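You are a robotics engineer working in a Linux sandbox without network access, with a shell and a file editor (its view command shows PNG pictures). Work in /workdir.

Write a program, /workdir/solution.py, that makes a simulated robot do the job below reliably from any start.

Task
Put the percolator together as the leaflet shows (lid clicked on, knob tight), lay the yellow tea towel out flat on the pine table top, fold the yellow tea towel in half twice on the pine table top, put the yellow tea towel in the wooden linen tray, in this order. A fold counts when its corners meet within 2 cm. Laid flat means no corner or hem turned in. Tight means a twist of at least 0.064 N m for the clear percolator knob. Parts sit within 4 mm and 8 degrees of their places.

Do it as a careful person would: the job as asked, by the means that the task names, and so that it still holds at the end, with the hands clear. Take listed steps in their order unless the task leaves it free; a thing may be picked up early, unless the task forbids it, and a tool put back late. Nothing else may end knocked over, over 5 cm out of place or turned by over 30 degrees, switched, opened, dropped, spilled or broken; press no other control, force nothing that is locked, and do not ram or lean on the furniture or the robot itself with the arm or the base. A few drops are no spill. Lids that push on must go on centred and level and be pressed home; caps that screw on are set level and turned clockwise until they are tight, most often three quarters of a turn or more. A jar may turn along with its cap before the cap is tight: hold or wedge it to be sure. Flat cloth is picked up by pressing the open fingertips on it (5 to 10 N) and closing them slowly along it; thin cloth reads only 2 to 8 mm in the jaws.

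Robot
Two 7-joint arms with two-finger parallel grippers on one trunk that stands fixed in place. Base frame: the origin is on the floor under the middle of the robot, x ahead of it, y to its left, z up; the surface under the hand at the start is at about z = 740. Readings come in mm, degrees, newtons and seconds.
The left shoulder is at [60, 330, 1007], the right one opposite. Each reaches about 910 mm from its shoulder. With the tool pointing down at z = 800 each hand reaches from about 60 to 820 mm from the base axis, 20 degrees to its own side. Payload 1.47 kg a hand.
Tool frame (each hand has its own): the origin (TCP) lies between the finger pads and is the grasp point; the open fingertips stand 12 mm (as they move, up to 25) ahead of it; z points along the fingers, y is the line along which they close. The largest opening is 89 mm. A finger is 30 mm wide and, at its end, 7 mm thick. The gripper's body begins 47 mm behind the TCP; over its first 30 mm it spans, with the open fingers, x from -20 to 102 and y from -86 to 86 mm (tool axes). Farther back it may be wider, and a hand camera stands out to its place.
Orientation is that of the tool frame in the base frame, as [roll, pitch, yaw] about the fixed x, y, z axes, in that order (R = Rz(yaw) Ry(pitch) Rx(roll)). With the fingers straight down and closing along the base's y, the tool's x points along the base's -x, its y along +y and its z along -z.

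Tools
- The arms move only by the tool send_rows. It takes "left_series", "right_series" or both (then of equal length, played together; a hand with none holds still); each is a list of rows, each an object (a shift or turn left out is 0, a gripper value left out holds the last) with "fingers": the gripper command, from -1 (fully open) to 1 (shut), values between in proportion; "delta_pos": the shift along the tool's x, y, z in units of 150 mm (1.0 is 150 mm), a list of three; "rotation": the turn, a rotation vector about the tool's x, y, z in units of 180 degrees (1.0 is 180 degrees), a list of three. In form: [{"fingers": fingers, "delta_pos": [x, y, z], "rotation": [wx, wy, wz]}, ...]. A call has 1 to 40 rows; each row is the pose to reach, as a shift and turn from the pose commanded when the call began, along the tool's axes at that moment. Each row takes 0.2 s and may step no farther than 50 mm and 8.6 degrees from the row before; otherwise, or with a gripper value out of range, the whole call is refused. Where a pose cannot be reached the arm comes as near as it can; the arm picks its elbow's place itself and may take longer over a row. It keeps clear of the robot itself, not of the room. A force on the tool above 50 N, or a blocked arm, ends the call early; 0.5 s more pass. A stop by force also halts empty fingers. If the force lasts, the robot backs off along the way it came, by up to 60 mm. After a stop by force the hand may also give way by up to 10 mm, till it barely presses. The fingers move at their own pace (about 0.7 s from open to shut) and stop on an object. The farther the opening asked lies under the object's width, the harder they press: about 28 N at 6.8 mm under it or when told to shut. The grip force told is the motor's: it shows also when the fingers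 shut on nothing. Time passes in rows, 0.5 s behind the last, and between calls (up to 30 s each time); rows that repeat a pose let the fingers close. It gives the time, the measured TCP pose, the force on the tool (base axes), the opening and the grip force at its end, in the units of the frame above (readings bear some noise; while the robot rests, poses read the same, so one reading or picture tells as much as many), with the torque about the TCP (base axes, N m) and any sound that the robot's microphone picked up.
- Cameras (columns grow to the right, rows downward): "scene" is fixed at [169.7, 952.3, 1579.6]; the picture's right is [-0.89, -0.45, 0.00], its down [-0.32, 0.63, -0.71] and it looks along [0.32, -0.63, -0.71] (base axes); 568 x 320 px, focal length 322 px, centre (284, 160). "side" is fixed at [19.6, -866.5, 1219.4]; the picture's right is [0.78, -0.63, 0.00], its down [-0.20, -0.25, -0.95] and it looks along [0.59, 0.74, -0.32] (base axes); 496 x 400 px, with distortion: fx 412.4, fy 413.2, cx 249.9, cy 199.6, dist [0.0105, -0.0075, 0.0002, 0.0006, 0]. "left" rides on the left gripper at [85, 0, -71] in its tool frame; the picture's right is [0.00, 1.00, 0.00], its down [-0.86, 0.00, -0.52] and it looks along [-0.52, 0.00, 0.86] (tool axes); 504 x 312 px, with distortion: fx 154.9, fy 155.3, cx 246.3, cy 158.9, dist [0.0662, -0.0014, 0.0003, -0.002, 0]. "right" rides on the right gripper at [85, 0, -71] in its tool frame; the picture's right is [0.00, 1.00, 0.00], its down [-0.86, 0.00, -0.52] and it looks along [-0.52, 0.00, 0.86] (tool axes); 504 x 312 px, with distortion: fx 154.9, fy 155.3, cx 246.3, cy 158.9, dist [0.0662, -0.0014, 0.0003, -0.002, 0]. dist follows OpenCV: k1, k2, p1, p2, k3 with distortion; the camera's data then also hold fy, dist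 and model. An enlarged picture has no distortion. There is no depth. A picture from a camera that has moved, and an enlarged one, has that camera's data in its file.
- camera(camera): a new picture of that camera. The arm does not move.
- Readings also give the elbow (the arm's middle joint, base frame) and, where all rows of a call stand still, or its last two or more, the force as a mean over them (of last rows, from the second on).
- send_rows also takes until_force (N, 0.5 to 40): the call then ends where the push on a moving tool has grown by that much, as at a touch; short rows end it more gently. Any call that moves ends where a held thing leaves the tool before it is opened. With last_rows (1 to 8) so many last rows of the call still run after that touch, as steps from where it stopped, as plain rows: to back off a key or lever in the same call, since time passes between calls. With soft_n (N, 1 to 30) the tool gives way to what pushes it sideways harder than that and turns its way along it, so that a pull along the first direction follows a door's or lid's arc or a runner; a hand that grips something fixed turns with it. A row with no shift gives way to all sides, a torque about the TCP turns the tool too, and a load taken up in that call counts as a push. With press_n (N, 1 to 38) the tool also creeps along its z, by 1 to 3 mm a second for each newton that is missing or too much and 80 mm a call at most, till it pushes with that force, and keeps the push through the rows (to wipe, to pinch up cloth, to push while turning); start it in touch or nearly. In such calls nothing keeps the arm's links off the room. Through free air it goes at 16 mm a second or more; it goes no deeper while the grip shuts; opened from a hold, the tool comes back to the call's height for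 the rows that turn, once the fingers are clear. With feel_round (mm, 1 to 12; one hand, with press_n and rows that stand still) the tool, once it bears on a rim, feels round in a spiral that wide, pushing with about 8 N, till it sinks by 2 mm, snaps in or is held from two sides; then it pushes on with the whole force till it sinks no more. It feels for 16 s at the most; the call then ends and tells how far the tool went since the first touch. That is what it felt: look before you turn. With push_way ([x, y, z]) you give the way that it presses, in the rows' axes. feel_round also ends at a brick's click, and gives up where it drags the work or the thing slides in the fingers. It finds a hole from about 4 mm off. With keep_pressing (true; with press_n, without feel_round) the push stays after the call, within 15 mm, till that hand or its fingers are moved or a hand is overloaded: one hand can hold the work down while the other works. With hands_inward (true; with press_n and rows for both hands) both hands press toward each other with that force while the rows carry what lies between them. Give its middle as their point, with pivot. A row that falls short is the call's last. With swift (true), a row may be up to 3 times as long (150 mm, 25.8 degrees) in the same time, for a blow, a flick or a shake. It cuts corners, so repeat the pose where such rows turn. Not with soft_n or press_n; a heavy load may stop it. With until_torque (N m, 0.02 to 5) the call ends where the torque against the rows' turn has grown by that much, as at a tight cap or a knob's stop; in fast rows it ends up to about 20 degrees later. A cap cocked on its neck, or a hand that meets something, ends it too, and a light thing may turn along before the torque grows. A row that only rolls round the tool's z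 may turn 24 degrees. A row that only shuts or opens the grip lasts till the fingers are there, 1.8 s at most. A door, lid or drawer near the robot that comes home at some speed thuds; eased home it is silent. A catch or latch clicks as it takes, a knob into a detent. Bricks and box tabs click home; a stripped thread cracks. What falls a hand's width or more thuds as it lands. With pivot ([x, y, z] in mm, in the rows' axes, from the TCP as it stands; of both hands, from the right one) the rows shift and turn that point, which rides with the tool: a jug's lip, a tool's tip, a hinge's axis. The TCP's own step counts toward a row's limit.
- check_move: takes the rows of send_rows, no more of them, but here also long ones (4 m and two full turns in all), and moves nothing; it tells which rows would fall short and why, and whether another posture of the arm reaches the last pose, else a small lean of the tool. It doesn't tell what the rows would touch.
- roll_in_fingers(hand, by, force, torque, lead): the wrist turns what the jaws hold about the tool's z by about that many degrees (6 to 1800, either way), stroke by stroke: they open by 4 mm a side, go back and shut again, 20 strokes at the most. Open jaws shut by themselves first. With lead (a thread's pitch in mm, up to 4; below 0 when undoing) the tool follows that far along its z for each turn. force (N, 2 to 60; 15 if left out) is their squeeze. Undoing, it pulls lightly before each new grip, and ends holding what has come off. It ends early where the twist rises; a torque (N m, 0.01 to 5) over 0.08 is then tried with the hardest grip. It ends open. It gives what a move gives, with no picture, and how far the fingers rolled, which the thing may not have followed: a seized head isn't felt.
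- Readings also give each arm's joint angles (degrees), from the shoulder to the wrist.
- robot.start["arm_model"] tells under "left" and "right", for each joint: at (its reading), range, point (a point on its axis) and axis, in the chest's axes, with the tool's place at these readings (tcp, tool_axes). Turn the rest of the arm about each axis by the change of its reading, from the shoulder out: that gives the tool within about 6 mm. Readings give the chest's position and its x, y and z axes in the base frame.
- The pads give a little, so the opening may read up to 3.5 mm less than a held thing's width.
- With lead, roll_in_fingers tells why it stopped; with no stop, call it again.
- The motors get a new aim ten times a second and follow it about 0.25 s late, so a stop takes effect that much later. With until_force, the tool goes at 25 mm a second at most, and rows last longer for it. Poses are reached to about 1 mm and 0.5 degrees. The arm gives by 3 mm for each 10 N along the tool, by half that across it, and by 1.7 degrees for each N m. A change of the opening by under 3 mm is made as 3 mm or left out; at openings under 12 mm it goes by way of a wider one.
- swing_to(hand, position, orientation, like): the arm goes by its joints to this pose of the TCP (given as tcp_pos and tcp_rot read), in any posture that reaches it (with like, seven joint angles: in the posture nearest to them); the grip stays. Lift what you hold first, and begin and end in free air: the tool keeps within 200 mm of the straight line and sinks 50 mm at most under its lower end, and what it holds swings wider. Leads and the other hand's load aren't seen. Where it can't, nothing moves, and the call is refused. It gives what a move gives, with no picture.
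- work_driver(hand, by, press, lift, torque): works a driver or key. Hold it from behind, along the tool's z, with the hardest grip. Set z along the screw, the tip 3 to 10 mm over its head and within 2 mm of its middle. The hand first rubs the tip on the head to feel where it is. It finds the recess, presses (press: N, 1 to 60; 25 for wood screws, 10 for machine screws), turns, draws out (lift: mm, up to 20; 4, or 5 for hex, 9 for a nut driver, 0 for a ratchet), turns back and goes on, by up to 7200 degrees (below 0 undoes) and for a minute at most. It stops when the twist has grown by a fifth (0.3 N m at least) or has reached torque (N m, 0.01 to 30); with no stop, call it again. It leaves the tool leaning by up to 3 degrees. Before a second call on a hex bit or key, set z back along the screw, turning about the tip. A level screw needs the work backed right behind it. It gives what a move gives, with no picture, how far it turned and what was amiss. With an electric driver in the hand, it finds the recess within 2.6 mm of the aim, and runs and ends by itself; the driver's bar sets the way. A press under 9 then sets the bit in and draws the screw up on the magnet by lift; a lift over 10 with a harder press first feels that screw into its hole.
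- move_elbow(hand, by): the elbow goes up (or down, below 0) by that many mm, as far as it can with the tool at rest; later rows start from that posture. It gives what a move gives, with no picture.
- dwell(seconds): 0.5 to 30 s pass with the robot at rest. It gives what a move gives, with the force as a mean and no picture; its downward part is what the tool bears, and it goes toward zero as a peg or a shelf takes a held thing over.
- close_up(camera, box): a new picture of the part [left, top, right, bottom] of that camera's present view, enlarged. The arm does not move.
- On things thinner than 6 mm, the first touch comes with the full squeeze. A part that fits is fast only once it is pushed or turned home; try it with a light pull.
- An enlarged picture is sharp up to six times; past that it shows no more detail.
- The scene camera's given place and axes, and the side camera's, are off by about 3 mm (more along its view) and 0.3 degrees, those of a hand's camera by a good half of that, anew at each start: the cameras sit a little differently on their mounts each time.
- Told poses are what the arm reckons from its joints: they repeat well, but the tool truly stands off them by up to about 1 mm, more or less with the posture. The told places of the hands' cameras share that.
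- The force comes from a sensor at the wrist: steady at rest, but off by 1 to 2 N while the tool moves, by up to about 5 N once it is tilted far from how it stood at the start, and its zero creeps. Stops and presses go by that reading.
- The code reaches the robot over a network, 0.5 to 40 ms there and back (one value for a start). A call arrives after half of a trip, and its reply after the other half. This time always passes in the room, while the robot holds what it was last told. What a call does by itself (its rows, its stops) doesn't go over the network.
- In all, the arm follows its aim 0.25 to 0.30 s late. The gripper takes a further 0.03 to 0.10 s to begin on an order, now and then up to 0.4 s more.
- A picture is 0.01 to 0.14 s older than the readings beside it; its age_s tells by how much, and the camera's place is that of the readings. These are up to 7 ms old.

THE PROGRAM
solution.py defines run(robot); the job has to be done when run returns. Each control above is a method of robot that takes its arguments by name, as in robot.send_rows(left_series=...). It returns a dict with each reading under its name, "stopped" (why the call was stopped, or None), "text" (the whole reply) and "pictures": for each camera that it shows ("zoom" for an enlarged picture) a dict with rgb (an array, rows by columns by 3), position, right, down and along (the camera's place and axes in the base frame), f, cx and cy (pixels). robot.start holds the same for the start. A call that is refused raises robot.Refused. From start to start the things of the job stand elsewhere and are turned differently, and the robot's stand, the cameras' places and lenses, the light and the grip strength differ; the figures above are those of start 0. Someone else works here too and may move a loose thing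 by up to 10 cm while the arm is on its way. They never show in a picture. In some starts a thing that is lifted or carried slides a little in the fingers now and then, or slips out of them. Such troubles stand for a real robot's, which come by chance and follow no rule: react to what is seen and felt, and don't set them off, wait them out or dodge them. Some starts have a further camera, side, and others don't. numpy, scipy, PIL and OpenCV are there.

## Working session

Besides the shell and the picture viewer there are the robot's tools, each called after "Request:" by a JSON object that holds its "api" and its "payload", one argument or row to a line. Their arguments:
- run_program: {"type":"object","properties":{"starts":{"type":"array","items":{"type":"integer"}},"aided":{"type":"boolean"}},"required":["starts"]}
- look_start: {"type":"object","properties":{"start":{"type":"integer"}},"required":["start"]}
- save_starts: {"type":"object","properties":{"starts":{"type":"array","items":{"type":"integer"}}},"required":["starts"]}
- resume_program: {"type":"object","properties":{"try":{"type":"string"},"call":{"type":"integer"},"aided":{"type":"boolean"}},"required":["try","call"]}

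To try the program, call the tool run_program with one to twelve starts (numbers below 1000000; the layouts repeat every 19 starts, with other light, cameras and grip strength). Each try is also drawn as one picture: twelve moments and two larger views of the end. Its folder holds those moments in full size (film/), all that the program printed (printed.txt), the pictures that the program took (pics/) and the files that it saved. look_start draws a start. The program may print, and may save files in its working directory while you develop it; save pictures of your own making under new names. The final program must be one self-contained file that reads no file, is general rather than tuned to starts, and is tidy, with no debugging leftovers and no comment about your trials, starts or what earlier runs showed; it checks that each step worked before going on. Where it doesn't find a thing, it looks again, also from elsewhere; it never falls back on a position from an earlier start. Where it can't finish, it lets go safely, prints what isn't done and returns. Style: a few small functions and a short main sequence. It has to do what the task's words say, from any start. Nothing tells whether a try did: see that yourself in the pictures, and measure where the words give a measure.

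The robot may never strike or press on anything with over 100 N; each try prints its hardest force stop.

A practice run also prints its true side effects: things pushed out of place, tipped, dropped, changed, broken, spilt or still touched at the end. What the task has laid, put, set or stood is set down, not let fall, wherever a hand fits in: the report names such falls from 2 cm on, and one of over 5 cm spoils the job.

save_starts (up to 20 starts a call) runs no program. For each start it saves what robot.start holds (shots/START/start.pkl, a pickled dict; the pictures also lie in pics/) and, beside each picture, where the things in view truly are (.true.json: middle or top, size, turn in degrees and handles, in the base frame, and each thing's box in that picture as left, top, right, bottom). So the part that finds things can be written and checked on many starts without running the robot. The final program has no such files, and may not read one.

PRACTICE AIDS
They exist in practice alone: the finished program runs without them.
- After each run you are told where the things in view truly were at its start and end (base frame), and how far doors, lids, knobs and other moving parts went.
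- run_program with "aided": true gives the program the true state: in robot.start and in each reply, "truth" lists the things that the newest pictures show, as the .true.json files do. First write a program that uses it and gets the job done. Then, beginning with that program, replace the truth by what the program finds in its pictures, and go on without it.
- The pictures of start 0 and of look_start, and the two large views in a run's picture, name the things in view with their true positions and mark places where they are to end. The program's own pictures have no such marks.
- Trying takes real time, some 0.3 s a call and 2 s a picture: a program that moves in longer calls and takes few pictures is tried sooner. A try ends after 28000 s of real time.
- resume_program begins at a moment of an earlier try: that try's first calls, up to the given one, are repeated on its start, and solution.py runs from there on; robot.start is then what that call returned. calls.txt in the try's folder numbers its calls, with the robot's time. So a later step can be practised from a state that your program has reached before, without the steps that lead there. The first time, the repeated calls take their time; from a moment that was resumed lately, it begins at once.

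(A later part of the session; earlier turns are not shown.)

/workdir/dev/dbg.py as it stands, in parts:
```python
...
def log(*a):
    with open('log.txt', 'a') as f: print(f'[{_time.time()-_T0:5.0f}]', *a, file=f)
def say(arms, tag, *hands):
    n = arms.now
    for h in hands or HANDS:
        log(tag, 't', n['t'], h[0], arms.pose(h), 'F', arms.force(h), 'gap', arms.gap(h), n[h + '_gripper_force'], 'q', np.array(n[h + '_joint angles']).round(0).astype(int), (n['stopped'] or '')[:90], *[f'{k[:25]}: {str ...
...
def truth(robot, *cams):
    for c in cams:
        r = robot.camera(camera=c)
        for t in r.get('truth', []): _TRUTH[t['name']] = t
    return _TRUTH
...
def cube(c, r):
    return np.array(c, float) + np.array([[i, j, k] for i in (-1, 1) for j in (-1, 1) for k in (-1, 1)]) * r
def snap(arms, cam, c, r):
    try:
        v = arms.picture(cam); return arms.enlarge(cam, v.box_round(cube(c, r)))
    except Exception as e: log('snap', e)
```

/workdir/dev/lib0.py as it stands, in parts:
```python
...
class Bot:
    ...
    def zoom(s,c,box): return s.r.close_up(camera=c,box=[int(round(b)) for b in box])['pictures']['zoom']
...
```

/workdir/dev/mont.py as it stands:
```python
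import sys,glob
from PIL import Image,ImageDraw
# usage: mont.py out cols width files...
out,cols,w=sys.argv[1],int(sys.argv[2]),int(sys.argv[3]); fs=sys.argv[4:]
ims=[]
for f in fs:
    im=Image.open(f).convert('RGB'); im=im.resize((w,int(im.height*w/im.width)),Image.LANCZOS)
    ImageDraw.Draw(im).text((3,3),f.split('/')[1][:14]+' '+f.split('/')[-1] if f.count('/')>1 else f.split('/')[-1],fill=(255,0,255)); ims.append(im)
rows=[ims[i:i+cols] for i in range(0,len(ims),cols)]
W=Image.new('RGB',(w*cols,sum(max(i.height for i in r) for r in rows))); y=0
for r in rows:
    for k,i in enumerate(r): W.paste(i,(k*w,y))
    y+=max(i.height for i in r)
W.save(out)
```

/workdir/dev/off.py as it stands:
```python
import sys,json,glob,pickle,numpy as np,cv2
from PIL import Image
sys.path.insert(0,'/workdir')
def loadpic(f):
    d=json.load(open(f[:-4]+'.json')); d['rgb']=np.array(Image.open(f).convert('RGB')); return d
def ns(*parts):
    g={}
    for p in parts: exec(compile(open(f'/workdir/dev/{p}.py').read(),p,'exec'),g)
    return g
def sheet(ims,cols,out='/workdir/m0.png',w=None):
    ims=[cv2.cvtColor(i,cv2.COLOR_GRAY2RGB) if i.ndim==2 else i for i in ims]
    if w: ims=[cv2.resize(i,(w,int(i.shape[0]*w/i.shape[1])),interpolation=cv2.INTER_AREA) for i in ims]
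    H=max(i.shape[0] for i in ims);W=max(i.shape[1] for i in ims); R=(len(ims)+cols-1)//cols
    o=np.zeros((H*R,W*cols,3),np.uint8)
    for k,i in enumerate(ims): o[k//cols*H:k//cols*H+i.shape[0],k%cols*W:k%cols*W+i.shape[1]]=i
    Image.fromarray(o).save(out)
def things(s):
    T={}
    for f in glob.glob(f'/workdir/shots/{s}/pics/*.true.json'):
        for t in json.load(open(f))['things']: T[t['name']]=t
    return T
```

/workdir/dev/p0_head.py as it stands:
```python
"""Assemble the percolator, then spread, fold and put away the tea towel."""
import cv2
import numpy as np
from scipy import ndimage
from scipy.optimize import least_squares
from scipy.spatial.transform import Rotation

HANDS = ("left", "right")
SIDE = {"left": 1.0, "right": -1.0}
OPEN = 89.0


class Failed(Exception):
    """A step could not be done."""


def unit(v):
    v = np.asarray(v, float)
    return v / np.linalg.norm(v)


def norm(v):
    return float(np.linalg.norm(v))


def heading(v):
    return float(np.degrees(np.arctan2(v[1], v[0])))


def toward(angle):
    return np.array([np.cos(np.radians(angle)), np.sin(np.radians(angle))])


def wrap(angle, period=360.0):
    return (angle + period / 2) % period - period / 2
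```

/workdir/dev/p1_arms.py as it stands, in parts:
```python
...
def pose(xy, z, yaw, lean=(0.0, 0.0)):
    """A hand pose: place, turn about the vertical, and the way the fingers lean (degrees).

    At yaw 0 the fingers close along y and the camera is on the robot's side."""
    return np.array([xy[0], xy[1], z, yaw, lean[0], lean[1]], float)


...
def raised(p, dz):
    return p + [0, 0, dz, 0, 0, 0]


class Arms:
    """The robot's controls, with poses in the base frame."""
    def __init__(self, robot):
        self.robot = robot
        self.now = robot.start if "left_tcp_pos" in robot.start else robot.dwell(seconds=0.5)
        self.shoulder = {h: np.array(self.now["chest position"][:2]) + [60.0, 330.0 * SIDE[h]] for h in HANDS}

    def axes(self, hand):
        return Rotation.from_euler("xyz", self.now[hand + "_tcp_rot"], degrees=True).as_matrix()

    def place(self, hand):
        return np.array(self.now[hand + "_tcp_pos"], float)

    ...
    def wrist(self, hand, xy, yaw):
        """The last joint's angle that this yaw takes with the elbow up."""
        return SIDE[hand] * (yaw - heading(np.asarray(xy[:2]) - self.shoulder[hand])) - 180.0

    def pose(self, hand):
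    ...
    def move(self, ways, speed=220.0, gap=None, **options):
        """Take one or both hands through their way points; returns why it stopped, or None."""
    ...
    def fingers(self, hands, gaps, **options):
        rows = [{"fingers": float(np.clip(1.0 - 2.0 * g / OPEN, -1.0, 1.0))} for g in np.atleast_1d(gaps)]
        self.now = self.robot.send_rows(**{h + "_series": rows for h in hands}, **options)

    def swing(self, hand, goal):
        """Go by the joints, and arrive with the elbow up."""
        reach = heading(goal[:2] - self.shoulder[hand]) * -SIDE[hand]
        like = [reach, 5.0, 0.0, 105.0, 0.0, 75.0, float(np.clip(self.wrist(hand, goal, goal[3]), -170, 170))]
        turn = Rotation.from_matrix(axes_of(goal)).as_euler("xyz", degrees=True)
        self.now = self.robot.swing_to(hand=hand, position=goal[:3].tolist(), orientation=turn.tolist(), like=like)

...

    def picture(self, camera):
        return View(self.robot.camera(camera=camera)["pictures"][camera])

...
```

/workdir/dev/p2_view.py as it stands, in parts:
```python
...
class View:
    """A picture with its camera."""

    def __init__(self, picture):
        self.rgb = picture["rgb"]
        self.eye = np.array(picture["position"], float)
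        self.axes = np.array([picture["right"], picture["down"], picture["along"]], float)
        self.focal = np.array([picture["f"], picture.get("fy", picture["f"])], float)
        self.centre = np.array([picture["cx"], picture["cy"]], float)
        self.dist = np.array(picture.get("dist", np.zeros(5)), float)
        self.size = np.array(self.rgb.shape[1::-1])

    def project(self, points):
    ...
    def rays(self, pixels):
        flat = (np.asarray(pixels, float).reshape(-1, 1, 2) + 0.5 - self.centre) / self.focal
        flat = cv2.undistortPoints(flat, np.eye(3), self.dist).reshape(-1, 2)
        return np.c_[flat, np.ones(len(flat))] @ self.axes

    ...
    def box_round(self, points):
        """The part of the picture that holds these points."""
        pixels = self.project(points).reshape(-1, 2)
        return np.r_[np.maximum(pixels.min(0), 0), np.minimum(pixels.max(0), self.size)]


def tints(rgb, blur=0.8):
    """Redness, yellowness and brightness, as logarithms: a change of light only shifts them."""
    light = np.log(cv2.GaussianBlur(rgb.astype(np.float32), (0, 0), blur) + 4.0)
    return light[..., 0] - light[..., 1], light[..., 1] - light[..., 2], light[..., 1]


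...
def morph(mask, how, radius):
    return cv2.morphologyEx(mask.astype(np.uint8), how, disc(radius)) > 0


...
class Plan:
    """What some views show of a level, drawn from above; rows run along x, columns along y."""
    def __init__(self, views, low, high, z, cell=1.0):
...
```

```bash
cd /workdir
cat > dev/p3_parts_see.py <<'E'
# ---------------------------------------------------------------- seeing round parts

# A part's round edges: radius, height over its foot, and 1 where the pale side is the inner one.
RINGS = {"pot": [(40.9, 125, -1)],
         "stem": [(25.2, 1, 1)],
         "tip": [(2.85, 128, 1)],
         "basket": [(36.2, 40, 1), (33.5, 40, -1), (4.2, 40, -1)],
         "spreader": [(37.2, 2, 1), (4.2, 12, -1)],
         "lid": [(45.1, 8, 1), (11.75, 25, -1)],
         "knob": [(18.5, 16, 1)]}


def paleness(rgb):
    """Steel and glass are pale in all three colours; wood and the teal tray lack one."""
    return np.log(rgb.min(-1).astype(np.float32) + 25.0)


def ring_scores(views, rings, low, high, z, cell):
    """How well each place suits the foot of a part with these rings, from -1 to 1."""
    margin = int(50 / cell)
    total = 0.0
    for radius, height, sign in rings:
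        plan = Plan(views, np.subtract(low, margin * cell), np.add(high, margin * cell), z + height, cell)
        slope = np.array(np.gradient(cv2.GaussianBlur(paleness(plan.rgb), (0, 0), 0.7)))
        slope *= morph(plan.seen, cv2.MORPH_ERODE, 3) / (np.hypot(*slope) + 0.03)
        out = np.mgrid[-margin:margin + 1, -margin:margin + 1] * cell
        far = np.hypot(*out) + 1e-6
        band = np.exp(-0.5 * ((far - radius) / (0.6 * cell)) ** 2)
        total = total - sign * sum(cv2.filter2D(s, -1, o / far * band / band.sum()) for s, o in zip(slope, out))
    inner = np.s_[margin:-margin, margin:-margin]
    return plan.xy[inner], total[inner] / len(rings)


def ring_edges(view, ring, foot, reach):
    """The rays through the sharpest change of tone along each spoke of a ring."""
    radius, height, sign = ring
    spokes = toward(np.arange(0, 360, 5 if radius > 6 else 15)).T
    radii = radius + np.linspace(-reach, reach, 41)
    points = foot + np.dstack([radii[:, None, None] * spokes, np.full((len(radii), len(spokes)), height)])
    tones = cv2.remap(view.rgb.min(-1).astype(np.float32), view.project(points).astype(np.float32), None,
                      cv2.INTER_LINEAR, borderMode=cv2.BORDER_REPLICATE)
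    change = -sign * ndimage.gaussian_filter1d(tones, 2.5, axis=0, order=1, mode="nearest")
    return points[change.argmax(0), np.arange(len(spokes))] - view.eye


def fit_rings(view, rings, near, reach=12.0, level=True):
    """The foot of a part near this place, and the share of its edges that bear it out.

    Unless its `level` is known, the size of the rings tells how far away it is."""
    xy, scores = ring_scores([view], rings, near[:2] - reach, near[:2] + reach, near[2], 0.8)
    foot = np.r_[xy.reshape(-1, 2)[scores.argmax()], near[2]]
    for width in (2.0, 1.2, 1.2):
        edges = [ring_edges(view, ring, foot, width) for ring in rings]

        def misses(guess):
            z = near[2] if level else guess[2]
            return np.concatenate([
                np.linalg.norm(view.eye[:2] + rays[:, :2] * (z + height - view.eye[2]) / rays[:, 2:] - guess[:2], axis=1)
                - radius for rays, (radius, height, _) in zip(edges, rings)])

        fit = least_squares(misses, foot, loss="cauchy", f_scale=0.25)
        foot = np.r_[fit.x[:2], near[2] if level else fit.x[2]]
    return foot, float(np.mean(np.abs(fit.fun) < 0.45))


E
cat > dev/t2.py <<'E'
from off import *
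import time
g=ns('p0_head','p1_arms','p2_view','p3_parts_see'); globals().update(g)
np.set_printoptions(precision=2,suppress=True,linewidth=200)
N={'pot':'percolator pot','stem':'pump stem','basket':'grounds basket','spreader':'spreader plate','lid':'percolator lid','knob':'clear percolator knob'}
for s in (0,2,11,13):
    T=things(s); fs=sorted(glob.glob(f'/workdir/runs/007_start{s}/pics/*zoom.png')); V=[View(loadpic(f)) for f in fs]
    for n,k in (('pot',1),('stem',3),('basket',4),('spreader',5),('lid',6),('knob',7)):
        c=np.array(T[N[n]]['centre']); z=740 if n=='pot' else 744; t=time.time()
        xy,sc=ring_scores([V[0]],RINGS[n],(220,60),(760,600),z,1.5)
        d=np.linalg.norm(xy-c[:2],axis=-1); o=np.where(d>25,sc,-1)
        print(s,n,f'{sc[d<25].max():.2f} other {o.max():.2f}',xy.reshape(-1,2)[o.argmax()],f'{time.time()-t:.1f}s',end=' ')
        for lv in (True,False):
            f,q=fit_rings(V[k],RINGS[n],np.r_[c[:2],z],16,lv); print(f-np.r_[c[:2],z],f'{q:.2f}',end=' ')
        print()
E
cd dev && python3 t2.py
```

```text
0 pot 0.77 other 0.36 [596.5 577.5] 0.1s [3.24 9.23 0.  ] 0.64 [3.37 9.31 1.31] 1.00 
0 stem 0.78 other 0.43 [697.  286.5] 0.0s [-0.52  0.15  0.  ] 0.90 [-0.46  0.15  2.49] 1.00 
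0 basket 0.70 other 0.27 [476.5 318. ] 0.1s [-0.05  0.17  0.  ] 0.95 [-0.07  0.11  1.52] 1.00 
0 spreader 0.12 other 0.48 [476.5 315. ] 0.1s [0.02 0.47 0.  ] 0.99 [-0.02  0.42  1.13] 1.00 
0 lid 0.89 other 0.26 [716.5 237. ] 0.1s [-0.55  0.7   0.  ] 0.83 [-0.58  0.62  1.99] 1.00 
0 knob 0.76 other 0.53 [658.  481.5] 0.0s [1.19 1.13 0.  ] 0.62 [ 1.22  1.1  -0.69] 0.64 
2 pot 0.64 other 0.40 [349. 255.] 0.0s [-1.91 -8.75  0.  ] 0.50 [-1.28 -8.64 -1.93] 0.93 
2 stem 0.73 other 0.48 [638.5 342. ] 0.0s [-0.92  0.24  0.  ] 1.00 [-0.9   0.27 -0.93] 1.00 
2 basket 0.73 other 0.27 [437.5 129. ] 0.1s [-0.66  0.62  0.  ] 0.78 [-0.48  0.69 -1.79] 1.00 
2 spreader 0.11 other 0.45 [437.5 141. ] 0.1s [-1.03  0.05  0.  ] 0.98 [-0.97  0.13 -1.97] 1.00 
2 lid 0.90 other 0.45 [545.5 585. ] 0.1s [-0.82  0.55  0.  ] 0.98 [-0.8   0.62 -1.29] 1.00 
2 knob 0.71 other 0.52 [517.  466.5] 0.0s [0.76 1.5  0.  ] 0.51 [  0.14   1.61 -13.1 ] 0.99 
11 pot 0.60 other 0.37 [545.5 573. ] 0.0s [ -2.86 -11.52   0.  ] 0.50 [ -2.98 -11.05  -1.95] 0.88 
11 stem 0.52 other 0.43 [656.5 522. ] 0.0s [ 0.01 -1.89  0.  ] 1.00 [ 0.02 -1.87 -0.63] 1.00 
11 basket 0.69 other 0.29 [421. 297.] 0.1s [-0.77 -1.65  0.  ] 0.97 [-0.73 -1.62 -1.49] 1.00 
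11 spreader 0.01 other 0.44 [322. 447.] 0.1s [ 0.11 -1.85  0.  ] 0.90 [ 0.11 -1.9  -1.96] 1.00 
11 lid 0.88 other 0.34 [743.5 249. ] 0.1s [-0.2  -1.74  0.  ] 0.98 [-0.21 -1.75 -1.46] 1.00 
11 knob 0.73 other 0.48 [658.  517.5] 0.0s [-0.68 -0.38  0.  ] 0.58 [-0.37 -0.36 -1.82] 0.67 
13 pot 0.64 other 0.38 [392.5 349.5] 0.0s [ -0.01 -10.33   0.  ] 0.90 [  0.03 -10.3   -0.44] 0.92 
13 stem 0.84 other 0.59 [592.  286.5] 0.0s [-2.34 -0.81  0.  ] 1.00 [-2.36 -0.85  1.  ] 1.00 
13 basket 0.69 other 0.30 [292.  292.5] 0.1s [-2.25 -0.5   0.  ] 1.00 [-2.23 -0.48 -0.49] 1.00 
13 spreader 0.76 other 0.44 [292. 420.] 0.1s [-2.98 -1.08  0.  ] 1.00 [-2.98 -1.09  0.22] 1.00 
13 lid 0.87 other 0.33 [566.5 304.5] 0.1s [-1.87 -0.6   0.  ] 1.00 [-1.87 -0.6   0.46] 1.00 
13 knob 0.72 other 0.61 [539.5 277.5] 0.0s [-2.22  0.58  0.  ] 0.61 [-2.3   0.52 -4.87] 0.60 
```

```bash
cd /workdir/dev && python3 -c "
from off import *
import re
p=pickle.load(open('../shots/0/start.pkl','rb')); print([j['range'] for j in p['arm_model']['left']['joints']] if 'joints' in p['arm_model']['left'] else p['arm_model']['left'])
for s in range(19):
    T=things(s); P=T['percolator pot']; F=T.get('percolator leaflet'); L=T.get('wooden linen tray'); D=T['draining tray']; W=T.get('yellow tea towel'); B=T.get('pine table top')
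    print(s,'pot',P['centre'][:2],P['yaw'],'leaf',F and (F['centre'][:2],F['yaw']),'linen',L and (L['centre'][:2],L['yaw']),'drain',D['centre'][:2],D['yaw'],'towel',W and W['centre'][:2],'table',B and B['top'][:2])
"
```

```text
{'at': [76.68, -52.06, -49.64, 121.41, -37.19, 96.6, -144.22], 'range': [[-175.0, 175.0], [-116.0, 118.0], [-175.0, 175.0], [-3.0, 181.0], [-175.0, 175.0], [-95.0, 178.0], [-175.0, 175.0]], 'point': [[60.0, 330.0, 0.0], [60.0, 330.0, 0.0], [6.8, 554.9, 180.2], [50.5, 543.7, 207.0], [348.2, 387.0, 307.8], [348.2, 387.0, 307.8], [409.8, 342.5, 210.8]], 'axis': [[0.0, 0.0, -1.0], [0.9731, 0.2303, 0.0], [0.1816, -0.7674, -0.6149], [0.5222, 0.6051, -0.601], [-0.8058, 0.5808, -0.1154], [0.5848, 0.8112, -0.0007], [0.0, 0.0008, 1.0]], 'slides': [False, False, False, False, False, False, False], 'tcp': [409.8, 342.4, 61.0], 'tool_axes': [[-1.0, 0.0002, 0.0], [0.0002, 1.0, -0.0008], [0.0, -0.0008, -1.0]]}
0 pot [642.0, 453.0] -110.0 leaf ([770.0, 98.0], -90.0) linen ([506.0, -154.0], -92.0) drain [415.0, 415.0] -87.0 towel [495.0, 66.0] table [670.0, 98.0]
1 pot [595.0, 433.0] -15.0 leaf ([660.0, 111.0], -95.0) linen ([448.0, -256.0], -82.0) drain [343.0, 405.0] -94.0 towel [445.0, 68.0] table None
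2 pot [570.0, 303.0] 85.0 leaf None linen ([427.0, -305.0], -66.0) drain [373.0, 225.0] -85.0 towel [436.0, -98.0] table [620.0, -52.0]
3 pot [641.0, 378.0] 130.0 leaf None linen None drain [406.0, 315.0] -80.0 towel [508.0, -11.0] table [670.0, -2.0]
4 pot [597.0, 314.0] -53.0 leaf ([766.0, -23.0], -91.0) linen ([485.0, -324.0], -85.0) drain [387.0, 310.0] -92.0 towel [431.0, -59.0] table [670.0, -2.0]
5 pot [557.0, 432.0] 156.0 leaf ([714.0, 105.0], -89.0) linen ([436.0, -236.0], -94.0) drain [341.0, 420.0] -88.0 towel [452.0, 87.0] table [620.0, 98.0]
6 pot [581.0, 331.0] 137.0 leaf ([687.0, -55.0], -92.0) linen ([396.0, -347.0], -86.0) drain [343.0, 265.0] -89.0 towel [452.0, -98.0] table [620.0, -52.0]
7 pot [583.0, 284.0] 156.0 leaf ([697.0, -21.0], -93.0) linen ([399.0, -338.0], -98.0) drain [343.0, 286.0] -94.0 towel [450.0, -7.0] table [620.0, -2.0]
8 pot [560.0, 366.0] 5.0 leaf ([690.0, -3.0], -86.0) linen ([447.0, -363.0], -91.0) drain [340.0, 311.0] -92.0 towel [485.0, 4.0] table [620.0, -2.0]
9 pot [585.0, 344.0] 6.0 leaf ([676.0, 32.0], -93.0) linen ([409.0, -358.0], -88.0) drain [358.0, 294.0] -99.0 towel [461.0, 15.0] table [620.0, -2.0]
10 pot [586.0, 320.0] -130.0 leaf ([700.0, -25.0], -92.0) linen ([379.0, -332.0], -85.0) drain [349.0, 300.0] -96.0 towel [428.0, -73.0] table [620.0, -2.0]
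11 pot [592.0, 484.0] 75.0 leaf ([713.0, 83.0], -91.0) linen ([406.0, -227.0], -90.0) drain [373.0, 390.0] -96.0 towel [403.0, 50.0] table [620.0, 98.0]
12 pot [561.0, 339.0] -48.0 leaf ([720.0, -2.0], -90.0) linen ([452.0, -253.0], -83.0) drain [344.0, 338.0] -87.0 towel [452.0, -18.0] table [620.0, -2.0]
13 pot [539.0, 284.0] 103.0 leaf ([720.0, 48.0], -90.0) linen ([421.0, -290.0], -97.0) drain [346.0, 364.0] -95.0 towel [446.0, 49.0] table [620.0, 48.0]
14 pot [592.0, 458.0] -95.0 leaf ([670.0, 143.0], -80.0) linen ([430.0, -255.0], -97.0) drain [378.0, 416.0] -97.0 towel [423.0, 42.0] table [620.0, 98.0]
15 pot [606.0, 266.0] 86.0 leaf None linen ([463.0, -290.0], -79.0) drain [405.0, 271.0] -81.0 towel [463.0, -31.0] table [670.0, -2.0]
16 pot [595.0, 311.0] -80.0 leaf ([720.0, -2.0], -90.0) linen ([416.0, -283.0], -116.0) drain [345.0, 335.0] -87.0 towel [385.0, -25.0] table [620.0, -2.0]
17 pot [551.0, 424.0] -40.0 leaf ([696.0, 47.0], -93.0) linen ([386.0, -236.0], -96.0) drain [337.0, 380.0] -89.0 towel [483.0, 62.0] table [620.0, 48.0]
18 pot [590.0, 469.0] -137.0 leaf ([667.0, 105.0], -82.0) linen ([378.0, -229.0], -92.0) drain [344.0, 405.0] -89.0 towel [401.0, 71.0] table None
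```

```bash
cd /workdir && python3 - <<'E'
import re
s=open('dev/p1_arms.py').read()
s=s.replace('''for h in HANDS}

    def axes''','''for h in HANDS}
        self.camera_shift = {h: np.zeros(3) for h in HANDS}

    def axes''')
s=s[:s.index('    def picture(')]+'''    def picture(self, hand, points=None):
        """The hand camera's picture, or the part of it that shows these points, enlarged."""
        shift = self.axes(hand) @ self.camera_shift[hand]
        whole = View(self.robot.camera(camera=hand)["pictures"][hand], shift)
        if points is None:
            return whole
        return View(self.robot.close_up(camera=hand, box=whole.box_round(points))["pictures"]["zoom"], shift)


'''
open('dev/p1_arms.py','w').write(s)
s=open('dev/p2_view.py').read()
s=s.replace("def __init__(self, picture):","def __init__(self, picture, shift=0.0):").replace('np.array(picture["position"], float)','np.array(picture["position"], float) + shift')
s=s.replace('''        return np.r_[np.maximum(pixels.min(0), 0), np.minimum(pixels.max(0), self.size)]
''','''        low = np.clip(pixels.min(0), 0, self.size - 30)
        return [int(round(edge)) for edge in np.r_[low, np.clip(pixels.max(0), low + 30, self.size)]]
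''')
s=s.replace('''def tints(''','''def patch(low, high, z):
    return np.array([[x, y, z] for x in (low[0], high[0]) for y in (low[1], high[1])])


def circle(middle, radius):
    return middle + np.c_[radius * toward(np.arange(0, 360, 30)).T, np.zeros(12)]


def tints(''')
open('dev/p2_view.py','w').write(s)
s=open('dev/dbg.py').read()
s=s[:s.index('def snap')]+'''def snap(arms, cam, c, r):
    try:
        v = View(arms.robot.camera(camera=cam)['pictures'][cam]); return arms.robot.close_up(camera=cam, box=v.box_round(cube(c, r)))
    except Exception as e: log('snap', e)
'''
open('dev/dbg.py','w').write(s)
s=open('dev/p0_head.py').read()
s=s.replace("OPEN = 89.0\n","OPEN = 89.0\nTABLE = 740.0\n")
open('dev/p0_head.py','w').write(s)
E
cat > mk.sh <<'E'
#!/bin/bash
cd /workdir/dev; cat p0_head.py p1_arms.py p2_view.py p3_parts_see.py p4_towel_see.py dbg.py "$@" > ../solution.py; cd ..; python3 -c "import solution"; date
E
cat > dev/e6.py <<'E'
np.set_printoptions(precision=2)
L = 'left'
TOP = {'pot': 125, 'stem': 1, 'tip': 128, 'basket': 40, 'spreader': 2, 'lid': 8, 'knob': 16}
def fingertip(gap):
    return 25.0 - 13.0 * ((gap - 10.0) / 79.0) ** 2
def facing(a, xy, wrist=155):
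    return wrist - a.wrist(L, xy, 0.0)
def measure(a, name, near, level=True, reach=12):
    r, h, _ = RINGS[name][0]
    f, q = fit_rings(a.picture(L, circle(near + [0, 0, h], r + reach)), RINGS[name], near, reach, level)
    log('   seen', name, f, round(q, 2)); return f
def look_down(a, xy, z, yaw):
    a.move({L: [raised(a.pose(L), max(0, z - a.place(L)[2])), pose(xy[:2] + toward(yaw) * 72, max(z, a.place(L)[2]), yaw), pose(xy[:2] + toward(yaw) * 72, z, yaw)]})
def run(robot):
    a = Arms(robot)
    a.swing('right', pose((380, -330), 1080, -45)); a.swing(L, pose((400, 330), 1180, facing(a, (400, 330))))
    views = [a.picture(L, patch((x, 90), (x + 270, 570), 780)) for x in (450, 230)]
    at = {}
    for n in ('pot', 'stem', 'basket', 'spreader', 'lid', 'knob'):
        z = 740 if n == 'pot' else 744
        xy, sc = ring_scores(views, RINGS[n], (220, 60), (720, 580), z, 1.5); at[n] = np.r_[xy.reshape(-1, 2)[sc.argmax()], z]; log(n, at[n], sc.max())
    seen = []
    for w in (-25, 155):
        a.move({L: pose(at['basket'], 930, facing(a, at['basket'], w))}); f = measure(a, 'basket', at['basket'], False)
        seen.append(a.axes(L).T @ (f - a.place(L)))
    log(seen); a.camera_shift[L] = -np.r_[np.mean(seen, 0)[:2], np.mean(seen, 0)[2] - (a.place(L)[2] - 744)]; log('shift', a.camera_shift[L])
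    #           width  tips over foot, bottom meets at z
    for n, width, tips, meet, seat in (('stem', 7, 92, 760, 735), ('basket', 13, 16, 876, 800), ('spreader', 15, 3.5, 876, 835), ('lid', 30, 16, 874, 845), ('knob', 39, 8, 888, 860)):
        yaw = facing(a, at[n]); look_down(a, at[n], 905, yaw); foot = measure(a, n, at[n])
        z = foot[2] + tips + fingertip(width); gap = width + 18
        a.move({L: pose(foot, 915, yaw)}, gap=gap); a.move({L: pose(foot, z, yaw)}, speed=120); a.fingers([L], 0); say(a, n + ' held', L)
        hang = a.place(L)[2] - foot[2]
        a.move({L: raised(a.pose(L), 895 - foot[2])}, speed=150)
        yaw = facing(a, at['pot']); look_down(a, at['pot'], max(895 + hang, 945), yaw)
        at['pot'] = measure(a, 'pot', at['pot']); aim = at['pot']
        if n in ('basket', 'spreader', 'lid'):
            tip = measure(a, 'tip', np.r_[aim[:2], 744], reach=6); aim = aim if n == 'lid' else tip
        if n == 'knob': aim = measure(a, 'lid', np.r_[aim[:2], 858], False)
        held = measure(a, n, a.place(L) - [0, 0, hang], False, 8); off = held - a.place(L); log('off', a.axes(L).T @ off, hang)
        if n == 'knob': off = np.array([0, 0, -hang])
        xy = aim[:2] - off[:2]
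        a.move({L: [pose(xy, 895 + hang, yaw), pose(xy, meet + hang + 3, yaw)]}, speed=100); say(a, 'over', L)
        a.move({L: pose(xy, meet + hang, yaw)}, speed=100); say(a, 'over', L)
        a.move({L: pose(xy, seat + hang, yaw)}, speed=25, until_force=5); say(a, 'down', L); log('  foot z', a.place(L)[2] - hang)
        snap(a, L, [*aim[:2], 865], 45)
        if n == 'lid':
            a.fingers([L], [0] * 12, press_n=33); say(a, 'pressed', L); log('  foot z', a.place(L)[2] - hang, a.now['text'])
        if n == 'knob':
            a.now = robot.roll_in_fingers(hand=L, by=720, force=25, torque=0.15, lead=2.5); say(a, 'rolled', L); log(a.now['text'])
        a.fingers([L], width + 12); a.move({L: raised(a.pose(L), 70)})
        look_down(a, at['pot'], 960, yaw); snap(a, L, [*aim[:2], 865], 45); T = truth(robot, L)
        for t in T.values():
            if n in t['name']: log(t)
    snap(a, 'scene', [*aim[:2], 835], 90)
E
./mk.sh e6.py
```

```text
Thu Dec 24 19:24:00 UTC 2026
```

Request:
{"api": "run_program", "payload": {
  "starts": [13,0],
  "aided": true
}}

```text
start 13: the program ran to its end; ended at 143 s after 139 calls; force stops 2, the hardest at 64 N; side effects: none; picture: runs/008_start13/film.png
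truly, at the start (base frame, mm): percolator pot middle [539.0, 284.0, 802.0], turned 103.0 degrees; pump stem middle [396.0, 270.0, 808.0], turned -95.0 degrees; grounds basket middle [401.0, 363.0, 764.0], turned -95.0 degrees; spreader plate middle [288.0, 294.0, 750.0], turned -95.0 degrees; percolator lid middle [302.0, 418.0, 756.0], turned -95.0 degrees; clear percolator knob middle [412.0, 451.0, 758.0], turned -95.0 degrees; yellow tea towel middle [446.0, 49.0, 768.0], its own corners [[354.0, -13.0, 741.0], [435.0, 108.0, 741.0], [387.0, 149.0, 741.0], [505.0, -71.0, 741.0]], 21% lying open; pine table top top [620.0, 48.0, 740.0], turned 90.0 degrees; linen box top [421.0, -290.0, 746.0], turned -97.0 degrees; wooden linen tray middle [421.0, -290.0, 762.0], turned -97.0 degrees; percolator leaflet middle [720.0, 48.0, 873.0], turned -90.0 degrees; draining tray middle [346.0, 364.0, 746.0], turned -95.0 degrees
truly, at the end (base frame, mm): percolator pot middle [587.0, 233.0, 802.0], turned 51.0 degrees; pump stem middle [590.0, 218.0, 812.0], turned -148.0 degrees; grounds basket middle [581.0, 225.0, 865.0], turned -145.0 degrees; spreader plate middle [662.0, 292.0, 748.0], turned 66.0 degrees; percolator lid middle [525.0, 41.0, 761.0], turned -112.0 degrees; clear percolator knob middle [512.0, 265.0, 754.0], turned -87.0 degrees; yellow tea towel middle [448.0, 41.0, 763.0], its own corners [[354.0, -13.0, 741.0], [434.0, 108.0, 741.0], [393.0, 104.0, 743.0], [503.0, -73.0, 741.0]], 20% lying open; pine table top top [620.0, 48.0, 740.0], turned 90.0 degrees; linen box top [421.0, -290.0, 746.0], turned -97.0 degrees; percolator leaflet middle [721.0, 48.0, 873.0], turned -90.0 degrees; wooden linen tray middle [421.0, -290.0, 762.0], turned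 -97.0 degrees; pump leaflet middle [929.0, 273.0, 873.0], turned -90.0 degrees; draining tray middle [346.0, 364.0, 746.0], turned -95.0 degrees; swivel spout middle [650.0, 605.0, 792.0], turned -90.0 degrees; spout rest middle [653.0, 605.0, 763.0], turned -90.0 degrees

start 0: the program ran to its end; ended at 172 s after 139 calls; force stops 0; side effects: none; picture: runs/008_start0/film.png
truly, at the start (base frame, mm): percolator pot middle [642.0, 453.0, 802.0], turned -110.0 degrees; pump stem middle [478.0, 328.0, 808.0], turned -87.0 degrees; grounds basket middle [470.0, 421.0, 764.0], turned -87.0 degrees; spreader plate middle [367.0, 337.0, 750.0], turned -87.0 degrees; percolator lid middle [365.0, 462.0, 756.0], turned -87.0 degrees; clear percolator knob middle [468.0, 510.0, 758.0], turned -87.0 degrees; yellow tea towel middle [495.0, 66.0, 764.0], its own corners [[411.0, -12.0, 741.0], [472.0, 118.0, 741.0], [432.0, 136.0, 741.0], [576.0, -43.0, 741.0]], 21% lying open; pine table top top [670.0, 98.0, 740.0], turned 90.0 degrees; linen box top [506.0, -154.0, 746.0], turned -92.0 degrees; wooden linen tray middle [506.0, -154.0, 762.0], turned -92.0 degrees; draining tray middle [415.0, 415.0, 746.0], turned -87.0 degrees; percolator leaflet middle [770.0, 98.0, 873.0], turned -90.0 degrees
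truly, at the end (base frame, mm): percolator pot middle [643.0, 470.0, 802.0], turned 85.0 degrees; pump stem middle [641.0, 460.0, 808.0], turned 123.0 degrees; grounds basket middle [641.0, 460.0, 834.0], turned 111.0 degrees; spreader plate middle [641.0, 460.0, 860.0], turned 121.0 degrees; percolator lid middle [642.0, 460.0, 872.0], turned 98.0 degrees; clear percolator knob middle [642.0, 460.0, 890.0], turned -90.0 degrees; yellow tea towel middle [495.0, 66.0, 764.0], its own corners [[411.0, -12.0, 741.0], [472.0, 118.0, 741.0], [432.0, 136.0, 741.0], [576.0, -43.0, 741.0]], 21% lying open; pine table top top [670.0, 98.0, 740.0], turned 90.0 degrees; linen box top [506.0, -154.0, 746.0], turned -92.0 degrees; swivel spout middle [700.0, 655.0, 792.0], turned -90.0 degrees; spout rest middle [703.0, 655.0, 763.0], turned -90.0 degrees; pump leaflet middle [979.0, 322.0, 873.0], turned -90.0 degrees; draining tray middle [415.0, 415.0, 746.0], turned -87.0 degrees; blue index button middle [685.0, 765.0, 745.0], turned -90.0 degrees; nylon bearing ring middle [605.0, 755.0, 744.0], turned -90.0 degrees; percolator leaflet middle [770.0, 98.0, 873.0], turned -90.0 degrees
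```

```bash
cd /workdir && cut -c1-420 runs/008_start0/log.txt | sed 's/percolator //'; echo; cut -c1-250 runs/008_start13/log.txt | head -42
```

```text
[    7] pot [649. 462. 740.] 0.8585992
[    7] stem [479.5 327.  744. ] 0.7649129
[    7] basket [472. 420. 744.] 0.7206958
[    7] spreader [368.5 336.  744. ] 0.85670066
[    7] lid [367. 462. 744.] 0.87837446
[    7] knob [472.  511.5 744. ] 0.7523705
[   11]    seen basket [468.74 418.59 745.11] 0.98
[   15]    seen basket [470.84 420.29 745.66] 0.98
[   15] [array([ -0.09,   3.07, 184.39]), array([  1.73,  -0.07, 184.43])]
[   15] shift [-0.82 -1.5   1.69]
[   17]    seen stem [479.11 325.69 744.  ] 1.0
[   19] stem held t 24.7 l [479.   325.6  862.5  334.9   -0.22  -0.01] F [0.6 0.5 1.4] gap 8.0 27.1 q [ -2  -1   3 136   0  44 156] 
[   23]    seen pot [647.34 460.17 740.  ] 1.0
[   23]    seen stem [720.96 444.16 897.16] 0.97
[   23] off [ -1.37  -1.74 116.44] 118.5
[   26] over t 32.0 l [647.3  462.3  882.4  347.8    0.11   0.49] F [-0.3 -0.3 -0.6] gap 8.0 28.0 q [ -9  30  -5  91   2  59 154] 
[   27] over t 32.8 l [645.7  461.6  878.4  347.4   -0.16  -0.27] F [ 0.  -0.3 -0.4] gap 8.0 27.8 q [ -9  30  -4  91   3  59 153] 
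[   28] down t 34.5 l [646.2  461.9  862.4  347.8    0.49  -0.11] F [0.8 0.1 0.5] gap 8.0 28.1 q [ -9  31  -5  93   3  56 153] stopped in row 5 (left hand): the force on the tool changed by as much as was asked; the c
[   28]   foot z 743.9
[   32] {'name': 'pump stem', 'centre': [645.0, 462.0, 808.0], 'size': [50.0, 50.0, 128.0], 'yaw': -73.0, 'tilt': 0, 'foot_top_z': [744.0, 872.0]}
[   34]    seen basket [471.53 418.65 744.  ] 0.99
[   37] basket held t 44.9 l [471.6  418.6  784.8  347.4    0.34   0.13] F [-0.1  0.1  0. ] gap 13.6 28.1 q [ -4  10  -8 139   3  30 153] 
[   43]    seen pot [646.76 460.32 740.  ] 1.0
[   44]    seen tip [645.75 460.3  744.  ] 0.83
[   45]    seen basket [716.54 443.96 905.05] 0.69
[   45] off [ 0.89 -1.54 40.45] 40.799999999999955
[   46] over t 51.4 l [646.9  460.9  921.3  347.4   -0.14  -0.17] F [ 0.4  0.2 -0.3] gap 13.6 27.7 q [ -7  28  -7  87   4  65 152] 
[   47] over t 52.2 l [646.6  462.4  916.8  347.7    0.04   0.2 ] F [0.  0.3 0. ] gap 13.6 27.6 q [ -7  28  -7  88   4  64 153] 
[   51] down t 55.7 l [646.6  461.4  854.8  347.7   -0.08   0.12] F [0.  0.6 0.2] gap 13.6 27.4 q [ -7  32  -7  92   4  56 152] stopped in row 15 (left hand): the force on the tool changed by as much as was asked; the 
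[   51]   foot z 814.0
[   55] {'name': 'grounds basket', 'centre': [644.0, 462.0, 834.0], 'size': [73.0, 73.0, 40.0], 'yaw': -87.0, 'tilt': 0, 'foot_top_z': [814.0, 854.0]}
[   58]    seen spreader [368.32 335.04 744.  ] 1.0
[   63] spreader held t 66.6 l [369.1  335.3  772.2  336.1    0.05  -0.13] F [-0.2  0.4 -0.4] gap 16.1 27.7 q [  2  -5  -3 162   0  23 155] 
[   69]    seen pot [646.79 460.3  740.  ] 1.0
[   70]    seen tip [645.75 460.24 744.  ] 0.88
[   71]    seen spreader [715.44 443.45 917.95] 0.88
[   71] off [ 2.05 -1.62 27.84] 28.200000000000045
[   73] over t 73.9 l [646.9  461.1  907.4  347.8   -0.47   0.2 ] F [0.1 0.3 0.3] gap 16.1 28.5 q [ -5  29  -9  88   5  64 152] 
[   74] over t 74.7 l [648.3  461.   903.7  347.3    0.2   -0.04] F [-0.3  0.2 -0.4] gap 16.1 27.5 q [ -5  29  -9  89   5  63 152] 
[   77] down t 76.7 l [649.3  461.6  882.   347.3    0.2   -0.04] F [-0.1  0.4  0.5] gap 16.1 27.9 q [ -5  30  -9  90   5  60 151] stopped in row 7 (left hand): the force on the tool changed by as much as was asked; the c
[   77]   foot z 853.8
[   82] {'name': 'spreader plate', 'centre': [647.0, 462.0, 860.0], 'size': [75.0, 75.0, 12.0], 'yaw': -77.0, 'tilt': 0, 'foot_top_z': [854.0, 866.0]}
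[   84]    seen lid [366.4  460.66 744.  ] 1.0
[   88] lid held t 87.6 l [365.7  461.1  784.1  358.4    0.2    0.09] F [-0.2  0.4  0.5] gap 31.8 28.0 q [ -6  -4 -17 157  -3  26 157] 
[   93]    seen pot [647.02 460.44 740.  ] 1.0
[   94]    seen tip [647.75 460.33 744.  ] 0.83
[   95]    seen lid [716.68 441.92 904.08] 0.86
[   95] off [-0.76 -1.52 39.73] 40.10000000000002
[   97] over t 94.7 l [646.   462.5  917.8  347.4   -0.04  -0.2 ] F [ 0.   0.3 -0.4] gap 31.8 28.5 q [ -5  28  -9  88   5  65 152] 
[   98] over t 95.5 l [647.1  462.2  913.4  347.7    0.14   0.17] F [-0.2  0.2 -0.4] gap 31.8 27.8 q [ -5  28 -10  88   5  64 152] 
[  100] down t 97.0 l [646.6  462.1  900.9  347.7    0.24   0.15] F [-0.1  0.1  0.1] gap 31.8 28.3 q [ -5  29 -10  90   5  62 152] stopped in row 5 (left hand): the force on the tool changed by as much as was asked; the c
[  100]   foot z 860.8
[  106] pressed t 100.0 l [650.3  461.5  896.4  347.3    0.73   0.04] F [-12.6  -4.   33.7] gap 31.5 28.0 q [ -5  30 -10  89   6  61 151]  heard: snap
[  106]   foot z 856.3 t: 100.0
left_tcp_pos: [650.3, 461.5, 896.4]
left_tcp_rot: [179.8, 0.7, 167.3]
left_contact_force: [-12.6, -4.0, 33.7]
left_mean force: [-9.81, -3.23, 26.08]
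left_ft_torque: [-0.32, 0.45, -0.04]
left_finger_gap: 31.5
left_gripper_force: 28.0
left_joint angles: [-5.1, 29.6, -9.5, 89.3, 5.5, 61.0, 151.3]
left_elbow: [247.9, 354.9, 1236.1]
right_tcp_pos: [379.7, -329.9, 1080.1]
right_tcp_rot: [179.8, -0.1, 134.9]
right_contact_force: [0.4, -0.2, -0.2]
right_mean force: [0.52, 0.0, -0.27]
right_ft_torque: [0.03, 0.07, 0.01]
right_finger_gap: 88.9
right_gripper_force: 0.0
right_joint angles: [2.2, -30.7, -1.6, 126.7, -0.6, 83.9, -134.1]
right_elbow: [-44.1, -335.1, 1286.0]
left joints allow a turn about the tool's z of: [360.0, -30.0]
chest position: [-0.9, -0.8, 1006.9]
chest axes: [[1.0, 0.0, 0.001], [0.0, 1.0, 0.0006], [-0.001, -0.0006, 1.0]]
heard: snap
[  113] {'name': 'lid', 'centre': [649.0, 462.0, 872.0], 'size': [90.0, 90.0, 25.0], 'yaw': -96.0, 'tilt': 0, 'foot_top_z': [859.0, 884.0]}
[  116]    seen knob [471.26 508.48 744.  ] 0.6
[  119] knob held t 113.4 l [471.3 508.7 775.7 358.8   0.    0.2] F [ 0.  -0.2  0.1] gap 40.2 28.2 q [ -7  16 -16 133   8  31 149] 
[  124]    seen pot [634.18 472.09 740.  ] 0.42
[  125]    seen lid [648.35 460.7  854.65] 0.52
[  126]    seen knob [717.11 448.57 915.16] 0.49
[  126] off [ 0.99  1.97 29.25] 31.700000000000045
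[  127] over t 119.3 l [648.1  460.8  923.8  347.4   -0.31  -0.03] F [ 0.1  0.1 -0.1] gap 38.8 24.2 q [ -4  28 -11  86   6  66 151] 
[  128] over t 120.1 l [649.3  461.5  920.3  347.5    0.38   0.33] F [1.3 1.2 1.7] gap 38.8 24.4 q [ -4  28 -11  87   6  65 152] 
[  131] down t 121.2 l [649.9  461.3  918.2  347.5    0.14   0.17] F [ 1.   0.7 -0.5] gap 38.8 24.6 q [ -4  29 -11  87   6  65 151] stopped in row 3 (left hand): the force on the tool changed by as much as was asked; the c
[  131]   foot z 886.5
[  188] rolled t 163.8 l [645.9  460.9  919.1  167.8   -0.52  -0.5 ] F [-0.7 -0.1 -0.2] gap 58.4 0.1 q [-17  28   6  87  -3  66 -23] 
[  188] t: 163.8
left_tcp_pos: [645.9, 460.9, 919.1]
left_tcp_rot: [179.4, 0.4, -12.2]
left_contact_force: [-0.7, -0.1, -0.2]
left_mean force: [-0.73, -0.16, -0.34]
left_ft_torque: [0.01, -0.1, 0.0]
left_finger_gap: 58.4
left_gripper_force: 0.1
left_joint angles: [-17.2, 28.0, 5.7, 87.1, -2.6, 65.6, -23.3]
left_elbow: [237.1, 380.1, 1241.0]
right_tcp_pos: [380.6, -329.3, 1080.1]
right_tcp_rot: [179.8, -0.1, 134.9]
right_contact_force: [0.5, 0.0, -0.3]
right_mean force: [0.28, -0.01, -0.35]
right_ft_torque: [0.0, 0.07, 0.01]
right_finger_gap: 88.9
right_gripper_force: 0.1
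right_joint angles: [2.2, -30.7, -1.6, 126.7, -0.6, 83.9, -134.1]
right_elbow: [-43.9, -336.0, 1286.0]
chest position: [-0.0, -0.0, 1007.2]
chest axes: [[1.0, 0.0, 0.0], [0.0, 1.0, 0.0], [0.0, 0.0, 1.0]]
fingers rolled: 720.0
strokes: 5
[  194] {'name': 'clear knob', 'centre': [642.0, 460.0, 890.0], 'size': [41.0, 41.0, 29.0], 'yaw': -90.0, 'tilt': 0, 'foot_top_z': [875.0, 904.0]}

[    6] pot [541.  274.5 740. ] 0.7476599
[    6] stem [395.5 270.  744. ] 0.78412485
[    7] basket [400. 363. 744.] 0.7050398
[    7] spreader [287.5 294.  744. ] 0.8625841
[    7] lid [301.  418.5 744. ] 0.8707402
[    7] knob [412. 453. 744.] 0.7326448
[   11]    seen basket [400.55 361.62 743.42] 0.99
[   15]    seen basket [398.89 363.46 744.3 ] 0.98
[   15] [array([  1.57,   1.65, 187.08]), array([  1.74,   0.41, 185.4 ])]
[   15] shift [-1.66 -1.03 -0.54]
[   16]    seen stem [395.3  268.77 744.  ] 1.0
[   19] stem held t 25.9 l [395.3  268.5  861.2  325.2   -0.03  -0.22] F [ 0.3  0.  -0.2] gap 8.0 28.1 q [ -7 -16  18 152   7  44 150] 
[   23]    seen pot [540.21 274.05 740.  ] 1.0
[   24]    seen stem [604.3  241.91 895.9 ] 0.49
[   24] off [  2.1    6.43 115.52] 117.20000000000005
[   26] over t 32.6 l [537.5  267.2  880.8  328.6   -0.05  -0.09] F [ 0.2  0.1 -0.3] gap 8.0 27.8 q [ -9   9  17 122  -3  50 158] 
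[   27] over t 33.4 l [538.3  267.6  877.7  328.6   -0.05  -0.09] F [0.1 0.1 0. ] gap 8.0 27.8 q [ -9   9  17 122  -3  50 158] 
[   28] down t 34.9 l [538.4  267.9  866.7  328.4   -0.14  -0.03] F [-0.1  0.1  0.3] gap 8.0 27.2 q [ -9  10  17 122  -4  48 159] stopped in row 5 (left hand): the force on the tool changed by as much as was asked; the c
[   28]   foot z 749.5
[   32] {'name': 'pump stem', 'centre': [541.0, 276.0, 811.0], 'size': [50.0, 50.0, 128.0], 'yaw': -91.0, 'tilt': 8, 'foot_top_z': [743.0, 878.0]}
[   34]    seen basket [399.88 361.55 744.  ] 1.0
[   37] basket held t 45.0 l [400.8  362.3  785.5  340.2    0.13   0.06] F [ 0.2 -0.2  0.3] gap 13.7 28.0 q [-15  -2  10 155   1  27 154] 
[   43]    seen pot [540.19 274.33 740.  ] 1.0
[   44]    seen tip [536.99 273.54 744.  ] 0.62
[   44]    seen basket [600.12 235.19 903.08] 0.65
[   44] off [ 0.54 -2.04 41.23] 41.5
[   46] over t 51.1 l [538.5  274.6  920.4  328.3    0.36   0.01] F [ 0.2  0.  -0.4] gap 13.7 27.7 q [ -9   5  16 119  -2  56 156] 
[   47] over t 51.9 l [538.8  274.7  917.1  328.3   -0.11  -0.17] F [ 0.1  0.  -0.3] gap 13.7 28.0 q [ -9   6  16 119  -2  56 156] 
[   48] down t 53.0 l [539.6  275.3  915.9  328.3   -0.11  -0.17] F [ 0.2 -0.1  0.7] gap 13.7 28.5 q [ -9   6  16 119  -2  56 156] stopped in row 3 (left hand): the force on the tool changed by as much as was asked; the c
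[   48]   foot z 874.4
[   53] {'name': 'grounds basket', 'centre': [541.0, 274.0, 868.0], 'size': [73.0, 73.0, 40.0], 'yaw': -96.0, 'tilt': 47, 'foot_top_z': [818.0, 918.0]}
[   55]    seen spreader [286.75 293.01 744.  ] 0.99
[   58] spreader held t 63.2 l [287.   293.   773.6  325.8   -0.06  -0.08] F [ 0.5 -0.1  1.5] gap 16.0 27.8 q [ -2 -22  16 177  15  26 146] 
[   64]    seen pot [539.79 273.89 740.  ] 0.58
[   65]    seen tip [541.83 280.11 744.  ] 0.42
[   66]    seen spreader [599.66 237.32 917.74] 0.62
[   66] off [ 2.14 -2.03 26.94] 29.600000000000023
[   68] over t 69.5 l [554.6  277.5  934.   328.31   1.85   0.15] F [ 7.4 -4.4 31.1] gap 16.0 28.3 q [-11   6  18 116  -3  56 156] 
[   69] over t 70.5 l [555.5  277.   932.1  328.12   2.13   0.21] F [ 0.8  0.4 -0.2] gap 16.0 27.9 q [-11   6  18 116  -3  56 156] stopped in row 2 (left hand): the force on the tool passed its limit at 64 N (the readings
[   70] down t 71.6 l [555.8  276.1  932.   328.02   2.27   0.23] F [-0.1 -0.3  1.2] gap 16.0 27.8 q [-11   6  18 116  -3  56 156] stopped in row 3 (left hand): the force on the tool changed by as much as was asked; the c
[   70]   foot z 902.4
[   76] {'name': 'spreader plate', 'centre': [661.0, 292.0, 748.0], 'size': [75.0, 75.0, 12.0], 'yaw': 65.0, 'tilt': 2, 'foot_top_z': [739.0, 756.0]}
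```

```bash
cd /workdir && ls runs/008_start0/pics/*zoom.png | wc -l; python3 dev/mont.py m0.png 6 330 $(ls runs/008_start0/pics/*zoom.png | tail -n +3)
```

```text
34
```

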